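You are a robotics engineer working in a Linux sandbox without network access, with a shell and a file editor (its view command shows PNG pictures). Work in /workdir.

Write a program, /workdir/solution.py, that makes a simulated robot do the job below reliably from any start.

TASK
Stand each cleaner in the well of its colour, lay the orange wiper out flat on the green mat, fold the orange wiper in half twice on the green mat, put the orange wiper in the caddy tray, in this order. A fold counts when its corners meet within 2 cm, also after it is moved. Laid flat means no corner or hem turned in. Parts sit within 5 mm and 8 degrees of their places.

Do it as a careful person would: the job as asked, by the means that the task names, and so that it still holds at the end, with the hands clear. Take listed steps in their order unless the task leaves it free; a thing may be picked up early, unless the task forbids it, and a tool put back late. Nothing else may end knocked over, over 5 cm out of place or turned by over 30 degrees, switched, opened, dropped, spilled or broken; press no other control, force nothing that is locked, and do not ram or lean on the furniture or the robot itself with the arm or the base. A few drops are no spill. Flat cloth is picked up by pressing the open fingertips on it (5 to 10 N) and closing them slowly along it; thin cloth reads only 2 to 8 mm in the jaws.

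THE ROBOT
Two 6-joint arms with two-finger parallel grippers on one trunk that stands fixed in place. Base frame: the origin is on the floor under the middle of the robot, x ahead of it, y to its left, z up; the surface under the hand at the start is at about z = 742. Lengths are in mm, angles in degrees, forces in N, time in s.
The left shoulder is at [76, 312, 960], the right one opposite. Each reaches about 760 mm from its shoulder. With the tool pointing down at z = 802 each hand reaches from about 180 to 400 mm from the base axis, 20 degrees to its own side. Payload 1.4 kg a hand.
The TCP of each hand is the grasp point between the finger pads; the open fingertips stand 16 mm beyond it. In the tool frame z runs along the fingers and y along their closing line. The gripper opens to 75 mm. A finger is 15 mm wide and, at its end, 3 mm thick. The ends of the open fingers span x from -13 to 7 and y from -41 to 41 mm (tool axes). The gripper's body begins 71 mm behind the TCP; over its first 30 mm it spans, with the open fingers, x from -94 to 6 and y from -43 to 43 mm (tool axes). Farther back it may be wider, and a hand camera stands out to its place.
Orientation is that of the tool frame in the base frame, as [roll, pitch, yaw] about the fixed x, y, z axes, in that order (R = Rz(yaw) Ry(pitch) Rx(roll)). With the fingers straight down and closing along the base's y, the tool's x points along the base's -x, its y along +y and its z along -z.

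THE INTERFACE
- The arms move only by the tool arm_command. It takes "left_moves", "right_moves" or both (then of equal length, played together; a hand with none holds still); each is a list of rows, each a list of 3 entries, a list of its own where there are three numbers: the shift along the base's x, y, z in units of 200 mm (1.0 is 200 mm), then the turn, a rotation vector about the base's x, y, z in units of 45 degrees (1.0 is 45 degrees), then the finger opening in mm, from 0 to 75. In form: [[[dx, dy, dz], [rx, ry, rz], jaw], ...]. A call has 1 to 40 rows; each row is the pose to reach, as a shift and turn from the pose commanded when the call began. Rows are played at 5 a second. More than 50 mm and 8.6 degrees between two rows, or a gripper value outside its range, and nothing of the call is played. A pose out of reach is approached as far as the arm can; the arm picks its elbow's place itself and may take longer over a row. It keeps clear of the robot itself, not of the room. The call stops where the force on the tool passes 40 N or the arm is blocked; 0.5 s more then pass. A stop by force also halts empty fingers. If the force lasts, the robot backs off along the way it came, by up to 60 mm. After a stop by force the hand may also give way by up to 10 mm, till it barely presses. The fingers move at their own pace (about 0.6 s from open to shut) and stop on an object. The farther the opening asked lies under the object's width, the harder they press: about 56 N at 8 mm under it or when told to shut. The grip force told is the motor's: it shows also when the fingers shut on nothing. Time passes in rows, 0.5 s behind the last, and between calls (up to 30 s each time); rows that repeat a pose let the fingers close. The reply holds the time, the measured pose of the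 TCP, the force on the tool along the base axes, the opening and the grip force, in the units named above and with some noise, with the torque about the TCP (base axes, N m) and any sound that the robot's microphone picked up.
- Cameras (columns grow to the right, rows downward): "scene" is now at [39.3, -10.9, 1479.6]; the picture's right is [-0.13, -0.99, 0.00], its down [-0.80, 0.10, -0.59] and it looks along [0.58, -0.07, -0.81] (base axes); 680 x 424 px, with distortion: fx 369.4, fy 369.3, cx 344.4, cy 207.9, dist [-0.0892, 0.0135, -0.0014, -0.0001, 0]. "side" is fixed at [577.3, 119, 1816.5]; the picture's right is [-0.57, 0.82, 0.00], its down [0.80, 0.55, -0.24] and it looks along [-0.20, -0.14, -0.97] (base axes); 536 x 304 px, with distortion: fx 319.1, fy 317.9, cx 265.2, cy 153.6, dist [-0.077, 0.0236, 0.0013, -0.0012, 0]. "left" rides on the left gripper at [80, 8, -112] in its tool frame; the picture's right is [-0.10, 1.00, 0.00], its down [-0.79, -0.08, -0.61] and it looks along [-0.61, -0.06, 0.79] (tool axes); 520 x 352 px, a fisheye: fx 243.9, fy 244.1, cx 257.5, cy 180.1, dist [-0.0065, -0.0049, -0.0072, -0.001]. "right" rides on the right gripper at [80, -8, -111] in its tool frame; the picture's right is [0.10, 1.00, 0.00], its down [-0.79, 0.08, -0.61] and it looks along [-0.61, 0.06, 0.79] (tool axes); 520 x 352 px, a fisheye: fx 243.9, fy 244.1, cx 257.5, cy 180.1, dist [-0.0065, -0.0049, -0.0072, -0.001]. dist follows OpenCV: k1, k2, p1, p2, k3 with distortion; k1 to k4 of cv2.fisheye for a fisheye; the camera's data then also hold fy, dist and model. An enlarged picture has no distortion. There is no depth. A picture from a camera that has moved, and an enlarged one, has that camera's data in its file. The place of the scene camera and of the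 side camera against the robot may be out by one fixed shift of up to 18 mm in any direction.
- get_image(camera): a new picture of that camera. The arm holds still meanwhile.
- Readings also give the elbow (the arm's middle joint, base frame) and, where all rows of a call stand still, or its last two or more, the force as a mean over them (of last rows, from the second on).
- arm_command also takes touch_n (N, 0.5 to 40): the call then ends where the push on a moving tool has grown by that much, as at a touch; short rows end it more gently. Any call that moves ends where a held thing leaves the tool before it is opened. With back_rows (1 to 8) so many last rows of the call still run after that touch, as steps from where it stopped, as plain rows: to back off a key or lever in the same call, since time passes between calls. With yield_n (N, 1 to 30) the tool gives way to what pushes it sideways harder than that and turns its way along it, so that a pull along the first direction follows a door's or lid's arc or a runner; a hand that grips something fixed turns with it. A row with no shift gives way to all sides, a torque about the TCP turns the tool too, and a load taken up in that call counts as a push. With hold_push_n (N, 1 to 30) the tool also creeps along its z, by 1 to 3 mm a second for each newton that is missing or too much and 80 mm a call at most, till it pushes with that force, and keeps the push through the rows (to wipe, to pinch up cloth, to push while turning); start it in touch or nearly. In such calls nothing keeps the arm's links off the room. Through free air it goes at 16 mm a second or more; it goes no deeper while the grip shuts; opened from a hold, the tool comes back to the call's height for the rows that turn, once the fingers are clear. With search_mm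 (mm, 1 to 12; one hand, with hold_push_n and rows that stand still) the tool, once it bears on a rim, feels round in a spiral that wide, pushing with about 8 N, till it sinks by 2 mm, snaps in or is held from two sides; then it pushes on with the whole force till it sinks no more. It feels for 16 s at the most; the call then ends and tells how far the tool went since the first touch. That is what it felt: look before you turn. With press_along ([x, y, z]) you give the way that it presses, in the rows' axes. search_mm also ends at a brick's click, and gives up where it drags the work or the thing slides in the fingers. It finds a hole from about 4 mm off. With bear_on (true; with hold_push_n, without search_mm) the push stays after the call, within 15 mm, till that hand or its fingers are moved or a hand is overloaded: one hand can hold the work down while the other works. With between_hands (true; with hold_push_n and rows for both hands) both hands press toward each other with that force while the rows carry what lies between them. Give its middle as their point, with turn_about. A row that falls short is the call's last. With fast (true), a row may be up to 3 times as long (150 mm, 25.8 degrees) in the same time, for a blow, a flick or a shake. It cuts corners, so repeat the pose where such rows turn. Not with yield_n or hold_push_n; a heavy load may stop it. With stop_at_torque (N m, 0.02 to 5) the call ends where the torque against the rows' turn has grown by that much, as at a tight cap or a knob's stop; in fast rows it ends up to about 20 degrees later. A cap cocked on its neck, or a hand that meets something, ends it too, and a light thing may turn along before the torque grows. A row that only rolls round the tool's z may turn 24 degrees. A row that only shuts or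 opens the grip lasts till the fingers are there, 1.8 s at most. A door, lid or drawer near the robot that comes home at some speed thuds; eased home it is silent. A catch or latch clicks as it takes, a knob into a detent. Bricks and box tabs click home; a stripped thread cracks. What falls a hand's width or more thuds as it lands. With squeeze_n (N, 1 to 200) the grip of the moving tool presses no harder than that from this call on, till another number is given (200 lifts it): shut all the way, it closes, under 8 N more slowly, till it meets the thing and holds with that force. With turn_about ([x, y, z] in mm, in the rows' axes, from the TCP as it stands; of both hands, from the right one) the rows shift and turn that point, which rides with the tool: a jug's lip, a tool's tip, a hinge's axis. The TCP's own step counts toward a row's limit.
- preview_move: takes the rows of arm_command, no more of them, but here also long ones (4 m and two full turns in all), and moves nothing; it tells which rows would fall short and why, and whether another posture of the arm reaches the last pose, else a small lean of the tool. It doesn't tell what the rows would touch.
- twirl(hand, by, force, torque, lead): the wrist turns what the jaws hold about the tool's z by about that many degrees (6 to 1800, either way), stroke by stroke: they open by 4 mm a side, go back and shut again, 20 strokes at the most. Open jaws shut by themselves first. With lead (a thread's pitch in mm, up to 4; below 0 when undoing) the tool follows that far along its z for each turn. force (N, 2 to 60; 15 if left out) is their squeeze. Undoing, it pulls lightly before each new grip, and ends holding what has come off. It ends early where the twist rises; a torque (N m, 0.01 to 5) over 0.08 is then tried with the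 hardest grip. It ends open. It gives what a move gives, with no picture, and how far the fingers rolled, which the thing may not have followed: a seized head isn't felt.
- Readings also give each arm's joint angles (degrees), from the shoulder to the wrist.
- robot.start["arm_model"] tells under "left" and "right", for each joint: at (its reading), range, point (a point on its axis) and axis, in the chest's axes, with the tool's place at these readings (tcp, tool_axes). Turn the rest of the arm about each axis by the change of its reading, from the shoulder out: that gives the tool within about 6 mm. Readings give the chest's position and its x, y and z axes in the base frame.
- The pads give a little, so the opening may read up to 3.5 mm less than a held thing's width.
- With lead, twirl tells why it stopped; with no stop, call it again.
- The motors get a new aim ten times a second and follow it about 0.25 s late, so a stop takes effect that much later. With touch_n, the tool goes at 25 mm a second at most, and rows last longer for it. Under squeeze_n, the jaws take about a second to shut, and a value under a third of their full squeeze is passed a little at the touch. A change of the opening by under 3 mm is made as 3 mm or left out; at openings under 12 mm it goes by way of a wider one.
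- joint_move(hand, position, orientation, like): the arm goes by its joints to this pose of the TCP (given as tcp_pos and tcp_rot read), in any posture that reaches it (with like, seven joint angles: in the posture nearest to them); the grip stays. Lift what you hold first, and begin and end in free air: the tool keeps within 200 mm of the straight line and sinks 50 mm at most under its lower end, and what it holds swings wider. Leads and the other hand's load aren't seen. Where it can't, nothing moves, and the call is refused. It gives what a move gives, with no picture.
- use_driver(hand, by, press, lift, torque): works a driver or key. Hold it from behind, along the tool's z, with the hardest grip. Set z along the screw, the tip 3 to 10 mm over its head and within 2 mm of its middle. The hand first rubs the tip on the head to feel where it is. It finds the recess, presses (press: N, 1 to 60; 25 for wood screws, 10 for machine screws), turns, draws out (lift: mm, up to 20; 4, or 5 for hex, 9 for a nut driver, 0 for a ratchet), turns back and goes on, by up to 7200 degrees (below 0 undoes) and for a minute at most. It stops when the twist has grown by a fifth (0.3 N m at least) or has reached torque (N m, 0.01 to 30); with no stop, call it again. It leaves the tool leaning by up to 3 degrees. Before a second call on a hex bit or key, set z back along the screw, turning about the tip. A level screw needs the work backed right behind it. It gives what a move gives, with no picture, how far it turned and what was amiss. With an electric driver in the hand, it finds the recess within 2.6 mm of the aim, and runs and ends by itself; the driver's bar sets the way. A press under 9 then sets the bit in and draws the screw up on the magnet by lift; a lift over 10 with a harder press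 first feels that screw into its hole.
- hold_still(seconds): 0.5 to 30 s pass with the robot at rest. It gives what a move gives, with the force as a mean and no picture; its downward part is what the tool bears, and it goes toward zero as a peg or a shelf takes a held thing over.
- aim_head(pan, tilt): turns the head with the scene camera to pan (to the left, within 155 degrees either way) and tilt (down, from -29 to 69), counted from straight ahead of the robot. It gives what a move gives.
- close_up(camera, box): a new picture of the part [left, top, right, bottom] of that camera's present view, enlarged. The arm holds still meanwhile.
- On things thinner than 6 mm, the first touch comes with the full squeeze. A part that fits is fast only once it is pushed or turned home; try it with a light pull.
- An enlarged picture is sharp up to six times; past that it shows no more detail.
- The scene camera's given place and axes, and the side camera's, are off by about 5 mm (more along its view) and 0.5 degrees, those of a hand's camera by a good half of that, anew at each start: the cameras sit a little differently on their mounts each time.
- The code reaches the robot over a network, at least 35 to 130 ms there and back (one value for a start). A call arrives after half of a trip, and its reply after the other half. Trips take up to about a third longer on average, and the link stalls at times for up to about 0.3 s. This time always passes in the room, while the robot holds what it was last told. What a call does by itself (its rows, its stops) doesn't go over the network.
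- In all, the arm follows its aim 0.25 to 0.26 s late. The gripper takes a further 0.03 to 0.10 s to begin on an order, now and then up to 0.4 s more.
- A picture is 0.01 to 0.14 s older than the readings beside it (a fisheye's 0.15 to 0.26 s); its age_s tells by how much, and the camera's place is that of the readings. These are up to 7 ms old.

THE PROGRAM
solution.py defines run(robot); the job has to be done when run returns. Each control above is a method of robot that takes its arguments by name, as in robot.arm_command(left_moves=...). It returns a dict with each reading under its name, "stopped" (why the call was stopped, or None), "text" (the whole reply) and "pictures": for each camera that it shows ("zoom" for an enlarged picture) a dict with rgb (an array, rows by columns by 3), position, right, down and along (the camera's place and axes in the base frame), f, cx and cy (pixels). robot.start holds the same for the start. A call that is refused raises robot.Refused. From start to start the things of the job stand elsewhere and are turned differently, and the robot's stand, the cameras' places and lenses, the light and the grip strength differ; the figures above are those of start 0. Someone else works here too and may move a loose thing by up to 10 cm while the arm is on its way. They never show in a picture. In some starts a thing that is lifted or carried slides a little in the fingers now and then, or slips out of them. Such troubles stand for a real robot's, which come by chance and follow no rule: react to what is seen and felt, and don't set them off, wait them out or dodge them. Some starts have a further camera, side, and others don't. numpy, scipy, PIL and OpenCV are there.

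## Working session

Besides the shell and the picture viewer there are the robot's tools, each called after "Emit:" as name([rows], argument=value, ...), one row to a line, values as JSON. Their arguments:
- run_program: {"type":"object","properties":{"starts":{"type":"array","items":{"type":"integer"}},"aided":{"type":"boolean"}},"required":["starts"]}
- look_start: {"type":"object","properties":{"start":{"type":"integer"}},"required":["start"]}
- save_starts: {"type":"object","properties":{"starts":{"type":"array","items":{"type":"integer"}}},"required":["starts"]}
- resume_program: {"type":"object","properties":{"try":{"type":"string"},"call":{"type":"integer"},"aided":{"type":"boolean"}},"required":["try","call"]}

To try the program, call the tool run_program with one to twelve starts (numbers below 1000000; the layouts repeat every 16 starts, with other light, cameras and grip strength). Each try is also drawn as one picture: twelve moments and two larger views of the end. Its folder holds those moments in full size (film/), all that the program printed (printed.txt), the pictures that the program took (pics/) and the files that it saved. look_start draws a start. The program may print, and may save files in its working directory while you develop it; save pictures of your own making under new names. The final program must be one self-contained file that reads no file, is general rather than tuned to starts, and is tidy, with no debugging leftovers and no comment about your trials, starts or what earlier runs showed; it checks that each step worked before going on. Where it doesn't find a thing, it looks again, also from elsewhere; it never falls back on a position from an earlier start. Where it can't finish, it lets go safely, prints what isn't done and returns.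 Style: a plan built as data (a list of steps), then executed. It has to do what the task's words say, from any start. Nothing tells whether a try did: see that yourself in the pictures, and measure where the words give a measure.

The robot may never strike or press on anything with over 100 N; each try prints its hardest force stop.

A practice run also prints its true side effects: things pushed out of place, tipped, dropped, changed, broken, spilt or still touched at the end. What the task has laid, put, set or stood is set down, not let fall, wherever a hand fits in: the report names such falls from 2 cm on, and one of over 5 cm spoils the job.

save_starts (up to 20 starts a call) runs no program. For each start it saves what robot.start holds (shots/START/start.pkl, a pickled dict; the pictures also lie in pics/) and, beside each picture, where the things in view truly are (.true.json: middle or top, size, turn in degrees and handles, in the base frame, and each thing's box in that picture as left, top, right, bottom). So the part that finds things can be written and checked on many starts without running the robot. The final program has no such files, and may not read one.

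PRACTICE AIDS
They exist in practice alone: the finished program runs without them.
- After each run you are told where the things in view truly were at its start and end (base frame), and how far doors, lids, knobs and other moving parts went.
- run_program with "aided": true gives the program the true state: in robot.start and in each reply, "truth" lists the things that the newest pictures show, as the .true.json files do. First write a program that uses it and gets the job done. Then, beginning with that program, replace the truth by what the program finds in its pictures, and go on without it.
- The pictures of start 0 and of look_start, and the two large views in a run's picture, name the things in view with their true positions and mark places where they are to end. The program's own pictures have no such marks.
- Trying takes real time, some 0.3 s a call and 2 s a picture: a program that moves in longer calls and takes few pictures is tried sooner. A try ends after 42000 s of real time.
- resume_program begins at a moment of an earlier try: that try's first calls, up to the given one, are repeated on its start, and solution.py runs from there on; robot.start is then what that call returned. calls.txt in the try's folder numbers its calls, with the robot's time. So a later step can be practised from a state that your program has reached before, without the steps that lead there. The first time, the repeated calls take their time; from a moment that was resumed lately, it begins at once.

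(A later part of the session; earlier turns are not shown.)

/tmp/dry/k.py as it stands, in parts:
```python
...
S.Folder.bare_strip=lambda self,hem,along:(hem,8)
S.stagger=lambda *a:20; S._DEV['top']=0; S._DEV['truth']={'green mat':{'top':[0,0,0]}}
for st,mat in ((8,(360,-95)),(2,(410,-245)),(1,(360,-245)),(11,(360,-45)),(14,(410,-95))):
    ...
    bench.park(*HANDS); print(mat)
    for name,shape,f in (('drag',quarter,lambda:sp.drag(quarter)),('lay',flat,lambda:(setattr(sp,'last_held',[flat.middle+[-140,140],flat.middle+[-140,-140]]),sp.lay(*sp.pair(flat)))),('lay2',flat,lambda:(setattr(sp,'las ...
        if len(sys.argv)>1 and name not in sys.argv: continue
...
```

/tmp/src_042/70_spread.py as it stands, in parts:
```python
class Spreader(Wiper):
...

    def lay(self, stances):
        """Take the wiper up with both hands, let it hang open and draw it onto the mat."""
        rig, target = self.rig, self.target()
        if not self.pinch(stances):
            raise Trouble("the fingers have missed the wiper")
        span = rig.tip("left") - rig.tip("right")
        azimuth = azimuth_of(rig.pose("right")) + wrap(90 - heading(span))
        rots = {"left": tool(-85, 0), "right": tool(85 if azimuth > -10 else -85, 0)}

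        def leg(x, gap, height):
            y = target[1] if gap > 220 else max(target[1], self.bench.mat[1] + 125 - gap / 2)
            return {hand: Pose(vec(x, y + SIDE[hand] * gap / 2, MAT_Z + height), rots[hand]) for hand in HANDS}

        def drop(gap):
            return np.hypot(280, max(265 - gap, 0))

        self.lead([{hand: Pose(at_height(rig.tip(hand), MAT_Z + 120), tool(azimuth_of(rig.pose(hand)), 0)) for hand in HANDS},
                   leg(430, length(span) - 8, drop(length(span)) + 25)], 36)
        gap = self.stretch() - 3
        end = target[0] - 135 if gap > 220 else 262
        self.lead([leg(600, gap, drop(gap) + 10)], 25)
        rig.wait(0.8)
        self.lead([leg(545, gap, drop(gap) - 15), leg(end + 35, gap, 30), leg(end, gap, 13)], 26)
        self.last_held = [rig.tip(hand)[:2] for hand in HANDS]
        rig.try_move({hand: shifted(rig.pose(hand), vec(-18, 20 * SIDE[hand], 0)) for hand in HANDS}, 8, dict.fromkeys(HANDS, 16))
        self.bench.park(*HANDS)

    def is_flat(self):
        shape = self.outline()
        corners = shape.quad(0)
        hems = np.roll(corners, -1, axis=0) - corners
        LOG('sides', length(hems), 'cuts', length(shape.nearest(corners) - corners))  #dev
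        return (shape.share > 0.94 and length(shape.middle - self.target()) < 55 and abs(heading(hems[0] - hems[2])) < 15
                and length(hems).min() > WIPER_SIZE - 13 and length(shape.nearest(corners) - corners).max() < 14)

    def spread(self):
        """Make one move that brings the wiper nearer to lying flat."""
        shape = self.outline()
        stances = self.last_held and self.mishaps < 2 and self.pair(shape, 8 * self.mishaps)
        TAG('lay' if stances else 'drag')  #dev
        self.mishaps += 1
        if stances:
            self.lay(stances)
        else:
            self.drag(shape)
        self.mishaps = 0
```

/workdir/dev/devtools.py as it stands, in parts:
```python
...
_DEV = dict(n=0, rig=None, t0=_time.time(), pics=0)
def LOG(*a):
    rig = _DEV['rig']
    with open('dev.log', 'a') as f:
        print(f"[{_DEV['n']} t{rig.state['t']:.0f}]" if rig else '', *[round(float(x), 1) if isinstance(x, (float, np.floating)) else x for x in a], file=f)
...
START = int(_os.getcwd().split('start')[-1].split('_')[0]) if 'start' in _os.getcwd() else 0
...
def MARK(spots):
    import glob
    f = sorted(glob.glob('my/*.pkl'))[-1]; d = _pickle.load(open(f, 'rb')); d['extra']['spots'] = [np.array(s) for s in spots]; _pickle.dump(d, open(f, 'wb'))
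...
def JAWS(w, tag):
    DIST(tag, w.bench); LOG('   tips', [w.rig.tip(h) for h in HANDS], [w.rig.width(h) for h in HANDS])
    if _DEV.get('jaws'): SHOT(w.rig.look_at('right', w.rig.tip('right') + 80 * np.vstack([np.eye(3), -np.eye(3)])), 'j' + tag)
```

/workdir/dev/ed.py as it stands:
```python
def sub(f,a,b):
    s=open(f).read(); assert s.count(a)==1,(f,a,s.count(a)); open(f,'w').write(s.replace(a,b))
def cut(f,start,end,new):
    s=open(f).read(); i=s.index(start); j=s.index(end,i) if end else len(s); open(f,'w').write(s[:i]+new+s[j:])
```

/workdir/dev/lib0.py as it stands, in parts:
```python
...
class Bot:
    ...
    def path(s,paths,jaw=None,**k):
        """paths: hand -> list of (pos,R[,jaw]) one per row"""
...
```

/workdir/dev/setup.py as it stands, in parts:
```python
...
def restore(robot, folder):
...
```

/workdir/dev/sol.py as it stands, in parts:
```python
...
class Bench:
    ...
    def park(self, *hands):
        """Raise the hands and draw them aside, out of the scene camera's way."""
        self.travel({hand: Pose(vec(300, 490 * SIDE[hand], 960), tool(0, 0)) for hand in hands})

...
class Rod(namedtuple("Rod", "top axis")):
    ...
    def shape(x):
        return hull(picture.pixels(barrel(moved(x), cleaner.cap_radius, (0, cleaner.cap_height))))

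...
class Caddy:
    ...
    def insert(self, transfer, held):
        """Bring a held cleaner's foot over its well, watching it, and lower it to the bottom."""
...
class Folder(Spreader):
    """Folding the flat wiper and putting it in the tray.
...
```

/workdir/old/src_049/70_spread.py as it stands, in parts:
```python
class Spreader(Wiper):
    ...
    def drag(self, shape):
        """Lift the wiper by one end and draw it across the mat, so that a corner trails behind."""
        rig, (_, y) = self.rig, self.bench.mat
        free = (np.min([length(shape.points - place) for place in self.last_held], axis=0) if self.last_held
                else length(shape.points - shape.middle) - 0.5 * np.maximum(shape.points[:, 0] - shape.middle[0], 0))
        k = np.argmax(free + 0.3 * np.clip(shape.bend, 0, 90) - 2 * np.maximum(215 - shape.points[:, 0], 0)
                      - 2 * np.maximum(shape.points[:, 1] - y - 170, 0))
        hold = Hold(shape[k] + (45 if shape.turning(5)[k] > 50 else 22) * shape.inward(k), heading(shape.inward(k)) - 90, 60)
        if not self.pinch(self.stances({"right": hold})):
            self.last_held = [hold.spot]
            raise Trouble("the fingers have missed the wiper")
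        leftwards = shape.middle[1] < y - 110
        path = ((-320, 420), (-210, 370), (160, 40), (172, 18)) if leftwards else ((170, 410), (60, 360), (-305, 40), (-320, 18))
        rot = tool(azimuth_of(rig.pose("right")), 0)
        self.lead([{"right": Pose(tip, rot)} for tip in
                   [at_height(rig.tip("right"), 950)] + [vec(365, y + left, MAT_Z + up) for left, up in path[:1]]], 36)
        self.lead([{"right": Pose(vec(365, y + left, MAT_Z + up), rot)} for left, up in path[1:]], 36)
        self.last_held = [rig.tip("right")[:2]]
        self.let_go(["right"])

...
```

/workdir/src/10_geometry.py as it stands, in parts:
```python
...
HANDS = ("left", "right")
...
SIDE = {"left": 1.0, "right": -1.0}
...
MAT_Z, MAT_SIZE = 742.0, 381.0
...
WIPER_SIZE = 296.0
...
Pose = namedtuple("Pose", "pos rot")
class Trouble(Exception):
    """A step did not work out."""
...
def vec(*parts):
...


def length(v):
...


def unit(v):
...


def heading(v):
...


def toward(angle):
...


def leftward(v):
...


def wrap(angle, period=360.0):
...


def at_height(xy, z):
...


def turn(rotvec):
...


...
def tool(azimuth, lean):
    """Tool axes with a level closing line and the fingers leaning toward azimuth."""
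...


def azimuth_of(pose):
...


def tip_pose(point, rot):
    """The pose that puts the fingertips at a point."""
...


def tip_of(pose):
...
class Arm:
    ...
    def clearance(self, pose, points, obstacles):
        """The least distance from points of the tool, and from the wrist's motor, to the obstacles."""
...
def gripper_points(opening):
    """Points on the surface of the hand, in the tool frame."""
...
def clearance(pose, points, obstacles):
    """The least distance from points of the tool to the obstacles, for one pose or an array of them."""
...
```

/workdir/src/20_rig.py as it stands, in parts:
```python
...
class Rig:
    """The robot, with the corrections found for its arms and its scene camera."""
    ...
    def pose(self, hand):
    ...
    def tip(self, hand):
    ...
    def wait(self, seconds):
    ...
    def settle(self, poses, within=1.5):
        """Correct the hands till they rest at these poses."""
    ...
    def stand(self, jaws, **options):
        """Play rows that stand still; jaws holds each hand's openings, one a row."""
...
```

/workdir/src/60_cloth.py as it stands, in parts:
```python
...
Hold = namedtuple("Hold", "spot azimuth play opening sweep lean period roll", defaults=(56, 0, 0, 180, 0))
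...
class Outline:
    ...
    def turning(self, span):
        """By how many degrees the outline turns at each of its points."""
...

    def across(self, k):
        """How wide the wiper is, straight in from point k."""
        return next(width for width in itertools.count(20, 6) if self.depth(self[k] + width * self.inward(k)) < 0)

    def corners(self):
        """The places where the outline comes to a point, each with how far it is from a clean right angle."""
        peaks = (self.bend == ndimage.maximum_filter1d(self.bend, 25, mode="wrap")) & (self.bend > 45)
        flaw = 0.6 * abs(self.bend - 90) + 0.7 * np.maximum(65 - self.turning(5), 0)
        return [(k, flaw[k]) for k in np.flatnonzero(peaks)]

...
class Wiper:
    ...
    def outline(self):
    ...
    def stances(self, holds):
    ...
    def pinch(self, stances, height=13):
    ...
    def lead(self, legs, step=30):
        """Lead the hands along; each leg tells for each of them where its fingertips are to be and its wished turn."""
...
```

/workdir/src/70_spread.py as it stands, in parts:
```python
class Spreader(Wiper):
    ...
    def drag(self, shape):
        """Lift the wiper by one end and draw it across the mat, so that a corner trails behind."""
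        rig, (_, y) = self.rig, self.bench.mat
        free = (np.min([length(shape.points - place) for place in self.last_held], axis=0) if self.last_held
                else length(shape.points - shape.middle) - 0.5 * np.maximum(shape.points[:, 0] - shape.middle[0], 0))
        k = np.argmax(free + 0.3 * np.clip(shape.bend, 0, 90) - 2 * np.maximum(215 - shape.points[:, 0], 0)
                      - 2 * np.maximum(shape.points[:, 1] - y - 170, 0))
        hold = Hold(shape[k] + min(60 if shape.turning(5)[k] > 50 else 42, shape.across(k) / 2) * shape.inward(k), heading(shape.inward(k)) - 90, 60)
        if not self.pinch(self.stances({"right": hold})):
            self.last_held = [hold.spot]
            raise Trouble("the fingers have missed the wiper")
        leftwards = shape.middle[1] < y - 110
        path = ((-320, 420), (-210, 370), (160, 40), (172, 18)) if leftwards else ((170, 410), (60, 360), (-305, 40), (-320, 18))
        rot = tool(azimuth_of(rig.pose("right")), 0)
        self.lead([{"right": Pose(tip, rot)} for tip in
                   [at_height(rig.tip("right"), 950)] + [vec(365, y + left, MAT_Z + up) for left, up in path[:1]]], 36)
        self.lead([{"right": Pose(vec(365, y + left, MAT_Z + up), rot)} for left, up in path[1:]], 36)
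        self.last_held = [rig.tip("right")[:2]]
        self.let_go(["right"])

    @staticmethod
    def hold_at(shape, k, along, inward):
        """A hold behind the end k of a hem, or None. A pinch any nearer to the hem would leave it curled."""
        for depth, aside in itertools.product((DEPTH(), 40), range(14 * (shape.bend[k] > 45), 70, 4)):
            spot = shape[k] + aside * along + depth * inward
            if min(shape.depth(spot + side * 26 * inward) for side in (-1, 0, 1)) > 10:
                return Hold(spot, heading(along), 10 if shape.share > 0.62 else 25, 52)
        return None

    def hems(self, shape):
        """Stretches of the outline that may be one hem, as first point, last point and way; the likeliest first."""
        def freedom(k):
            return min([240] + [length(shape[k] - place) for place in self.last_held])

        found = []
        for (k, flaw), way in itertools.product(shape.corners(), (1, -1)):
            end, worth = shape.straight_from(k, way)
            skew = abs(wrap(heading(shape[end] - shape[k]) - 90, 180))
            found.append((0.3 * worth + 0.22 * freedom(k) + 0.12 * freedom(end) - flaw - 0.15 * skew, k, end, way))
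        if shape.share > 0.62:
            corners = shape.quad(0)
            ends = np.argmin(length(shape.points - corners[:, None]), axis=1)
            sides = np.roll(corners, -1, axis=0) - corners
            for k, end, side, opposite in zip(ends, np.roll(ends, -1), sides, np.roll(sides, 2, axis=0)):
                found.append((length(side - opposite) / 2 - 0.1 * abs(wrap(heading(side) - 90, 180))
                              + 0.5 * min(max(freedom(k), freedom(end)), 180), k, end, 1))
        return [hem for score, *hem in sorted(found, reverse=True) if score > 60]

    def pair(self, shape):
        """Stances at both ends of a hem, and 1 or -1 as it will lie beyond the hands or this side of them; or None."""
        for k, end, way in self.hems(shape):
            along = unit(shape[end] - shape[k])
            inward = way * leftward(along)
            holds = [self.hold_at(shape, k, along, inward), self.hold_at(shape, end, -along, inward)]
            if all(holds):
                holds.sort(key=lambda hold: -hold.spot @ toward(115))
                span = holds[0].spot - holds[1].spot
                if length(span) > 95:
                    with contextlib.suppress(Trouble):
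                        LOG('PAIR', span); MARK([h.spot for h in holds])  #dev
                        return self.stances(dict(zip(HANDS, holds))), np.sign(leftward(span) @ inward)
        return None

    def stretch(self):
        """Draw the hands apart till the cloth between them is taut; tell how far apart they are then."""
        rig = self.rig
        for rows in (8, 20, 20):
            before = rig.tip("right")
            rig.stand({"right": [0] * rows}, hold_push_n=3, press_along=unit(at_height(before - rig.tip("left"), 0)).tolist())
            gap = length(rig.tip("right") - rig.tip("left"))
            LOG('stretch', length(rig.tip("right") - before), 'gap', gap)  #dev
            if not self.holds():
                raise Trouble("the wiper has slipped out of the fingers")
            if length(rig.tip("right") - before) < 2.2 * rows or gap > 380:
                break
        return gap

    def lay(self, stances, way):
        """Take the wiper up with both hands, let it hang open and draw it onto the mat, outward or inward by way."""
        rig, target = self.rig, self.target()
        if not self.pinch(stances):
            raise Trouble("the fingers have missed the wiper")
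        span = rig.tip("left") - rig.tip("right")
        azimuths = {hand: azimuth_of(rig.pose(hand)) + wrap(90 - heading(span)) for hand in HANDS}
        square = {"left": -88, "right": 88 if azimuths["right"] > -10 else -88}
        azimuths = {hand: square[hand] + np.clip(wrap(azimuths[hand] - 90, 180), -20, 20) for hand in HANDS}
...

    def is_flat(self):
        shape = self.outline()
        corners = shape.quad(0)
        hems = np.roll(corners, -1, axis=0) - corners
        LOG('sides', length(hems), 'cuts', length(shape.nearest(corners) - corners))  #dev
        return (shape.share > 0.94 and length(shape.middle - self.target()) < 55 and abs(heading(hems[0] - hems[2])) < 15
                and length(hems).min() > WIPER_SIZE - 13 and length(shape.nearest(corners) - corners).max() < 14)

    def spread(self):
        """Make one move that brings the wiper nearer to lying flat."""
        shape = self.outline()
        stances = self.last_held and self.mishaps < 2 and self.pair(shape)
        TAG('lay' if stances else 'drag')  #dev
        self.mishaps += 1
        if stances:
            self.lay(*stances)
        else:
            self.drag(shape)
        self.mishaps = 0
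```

View /workdir/v/m.png

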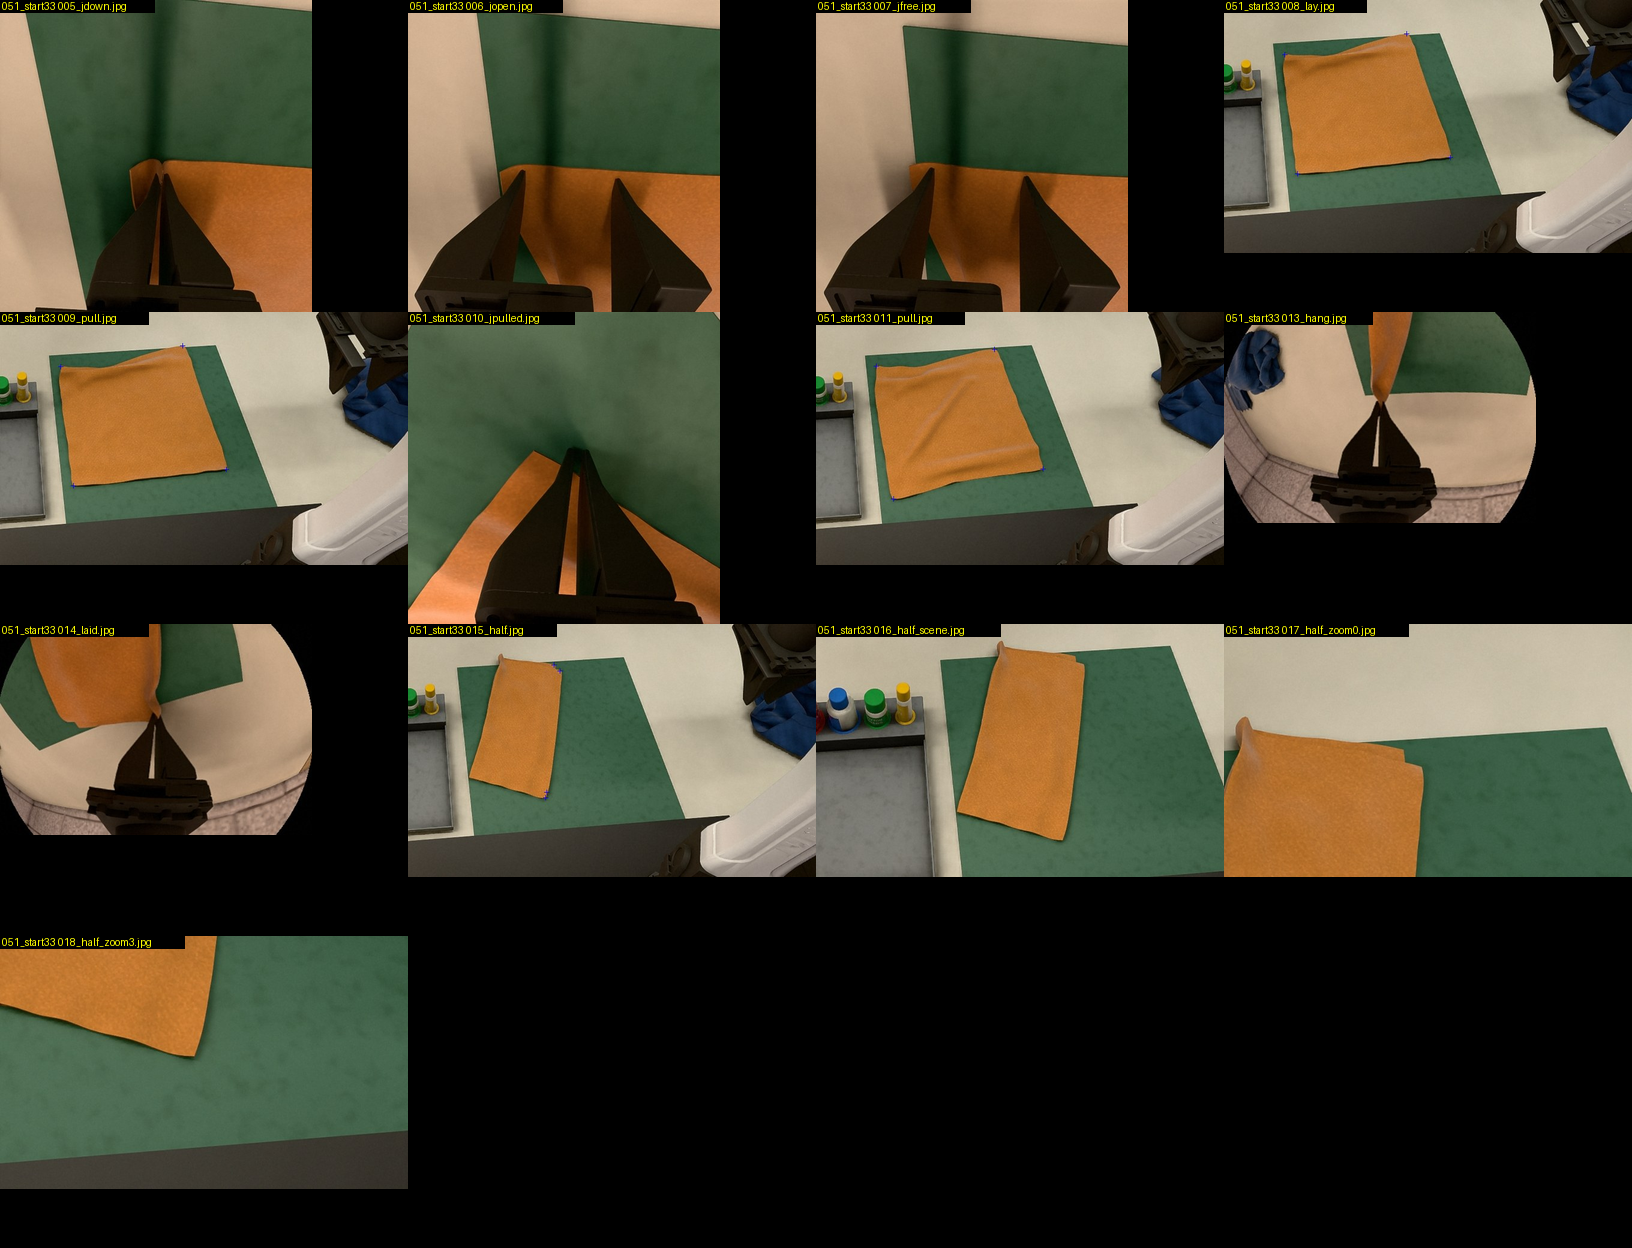

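```bash
cd /workdir
cp -r src old/src_051; python - <<'E'
import sys; sys.path.insert(0,'dev')
from ed import *
f='src/70_spread.py'
cut(f,'    @staticmethod\n    def hold_at','    def hems','''    @staticmethod
    def hold_at(shape, k, way):
        """How to take the stretch of the outline that runs from point k one way."""
        k += way * (ALONG() // 2 if shape.bend[k] > 45 else 12 if shape.bend[k] < -10 else 0)
        inward = way * leftward(unit(shape[k + 22 * way] - shape[k]))
        return Hold(shape[k] + 14 * inward, heading(inward) - 90, 12 if shape.share > 0.62 else 25, 52, sweep=1, roll=3)

''')
cut(f,'    def pair(self','    def stretch','''    def pair(self, shape):
        """Stances at both ends of a hem, or None."""
        for k, end, way in self.hems(shape):
            holds = sorted([self.hold_at(shape, k, way), self.hold_at(shape, end, -way)], key=lambda hold: -hold.spot @ toward(115))
            span = holds[0].spot - holds[1].spot
            if length(span) > 95:
                with contextlib.suppress(Trouble):
                    LOG('PAIR', span); MARK([h.spot for h in holds])  #dev
                    return self.stances(dict(zip(HANDS, holds)))
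        return None

''')
cut(f,'    def lay(self, stances','    def is_flat','''    def lay(self, stances):
        """Take the wiper up with both hands, let it hang open and draw it onto the mat."""
        rig, target = self.rig, self.target()
        if not self.pinch(stances):
            raise Trouble("the fingers have missed the wiper")
        span = rig.tip("left") - rig.tip("right")
        azimuths = {hand: azimuth_of(rig.pose(hand)) + wrap(90 - heading(span)) for hand in HANDS}
        square = {"left": -88, "right": 88 if azimuths["right"] > -10 else -88}

        def leg(x, height, tilt=0, over=0):
            """A hand that gripped askew has to be askew the other way when the wiper has turned over."""
            y = target[1] + max(100 - gap / 2, 0)
            skews = {hand: over * np.clip(wrap(azimuths[hand] - 90, 180), -30, 30) for hand in HANDS}
            return {hand: Pose(vec(x, y + SIDE[hand] * gap / 2, MAT_Z + height),
                               turn([0, -tilt, 0]) @ tool(square[hand] - skews[hand], 0)) for hand in HANDS}

        def drop():
            return np.hypot(258, max(240 - gap, 0))

        gap = length(span) - 3
        self.lead([{hand: Pose(at_height(rig.tip(hand), MAT_Z + 120), tool(azimuth_of(rig.pose(hand)), 0)) for hand in HANDS},
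                   leg(430, drop() + 40)], 36)
        if gap < WIPER_SIZE - 2 * ALONG() - 12:
            gap = self.stretch() - 5
        JAWS(self, 'hang')  #dev
        end = target[0] - 120
        self.lead([leg(600, drop() + 15)], 25)
        rig.wait(0.8)
        self.lead([leg(540, drop() - 12), leg(end + 45, 45, 20, 0.7), leg(end, 16, 15, 0.7)], 26)
        JAWS(self, 'low')  #dev
        self.last_held = [rig.tip(hand)[:2] for hand in HANDS]
        rig.stand(dict.fromkeys(HANDS, [12, 30, 60]))
        JAWS(self, 'open')  #dev
        rig.settle({hand: tip_pose(*pose) for hand, pose in leg(end - REGRIP, 7).items()})
        JAWS(self, 'over')  #dev
        rig.stand(dict.fromkeys(HANDS, [40, 20, 0]))
        JAWS(self, 'shut')  #dev
        self.lead([leg(end + 20, 120), leg(430, 320, 20), leg(620, 305, 78)], 30)
        JAWS(self, 'bent')  #dev
        self.lead([leg(560, 270, 45), leg(end + 20, 50, 30), leg(end - 15, 22, 35)], 26)
        JAWS(self, 'low')  #dev
        rig.stand(dict.fromkeys(HANDS, [16]))
        self.lead([leg(end - 35, 40, 25)], 8)
        JAWS(self, 'free')  #dev
        self.bench.park(*HANDS)

''')
sub(f,'self.lay(*stances)','self.lay(stances)')
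sub(f,'min(60 if shape.turning(5)[k] > 50 else 42, shape.across(k) / 2)','(45 if shape.turning(5)[k] > 50 else 22)')
cut('src/60_cloth.py','    def across(self','    def corners(self','')
s=open('dev/devtools.py').read()+'''def ALONG(): return 18
_play = Rig.play
def _devplay(self, tracks, jaws=None, **options):
    bench = _DEV.get('bench')
    if bench:
        for h, track in tracks.items():
            c = min((self.arms[h].clearance(q, gripper_points(self.jaw[h]), [t]), k, tip_of(q).round().tolist()) for q in map(self.arms[h].true, track[::-2]) for k, t in bench.things.items() if 'shoulder' not in k)
            if c[0] < 14: LOG('  near', h, *c)
    return _play(self, tracks, jaws, **options)
Rig.play = _devplay
'''
open('dev/devtools.py','w').write(s)
sub('/tmp/dry/k.py',"S.stagger=","S.REGRIP=22; S.stagger=")
s=open('/tmp/dry/k.py').read().replace('sp.lay(*','sp.lay('); open('/tmp/dry/k.py','w').write(s)
E
cat > dev/expR.py <<'E'

REGRIP = 22
def run2(robot):
    rig, bench, _ = restore(robot, '/workdir/runs/050_start%d' % START); w = Folder(bench); _DEV['jaws'] = 1; _DEV['bench'] = bench
    m = w.outline().middle; w.last_held = [m + [-100, 130], m + [-100, -130]]
    w.spread(); w.is_flat()
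E
./build.sh dev/devtools.py dev/setup.py dev/expQ.py dev/expR.py; cd /tmp/dry; python k.py lay
```

```text
(360, -95)
   lay 46 s room/clear/gap/limb/tilt [  4 -11  59  -9 -78]  r[ 232 -246  748]  l[232   6 748] l[ 619    6 1046]
(410, -245)
   lay 48 s room/clear/gap/limb/tilt [ 10   1  34  -9 -78]  l[ 269 -105  757]  l[ 247 -105  748] r[ 619 -334 1046]
(360, -245)
   lay 51 s room/clear/gap/limb/tilt [  4 -11  31 -14 -78]  r[ 232 -332  748]  l[ 232 -107  748] r[ 619 -332 1046]
(360, -45)
   lay 46 s room/clear/gap/limb/tilt [  4 -11  59 -21 -78]  r[ 232 -196  748]  l[232  56 748] l[ 619   56 1046]
(410, -95)
   lay 50 s room/clear/gap/limb/tilt [  5   4  61  -4 -78]    r[ 247 -247  748] l[ 619    7 1046]
```

```bash
cd /workdir && wc src/*.py
```

```text
  298  1533 12139 src/10_geometry.py
  194  1050  9616 src/20_rig.py
   76   398  3265 src/30_vision.py
  173  1117  9733 src/40_bench.py
  417  2630 23517 src/50_cleaners.py
  204  1329 11450 src/60_cloth.py
  150   967  7956 src/70_spread.py
  152  1007  8597 src/80_fold.py
 1664 10031 86273 total
```

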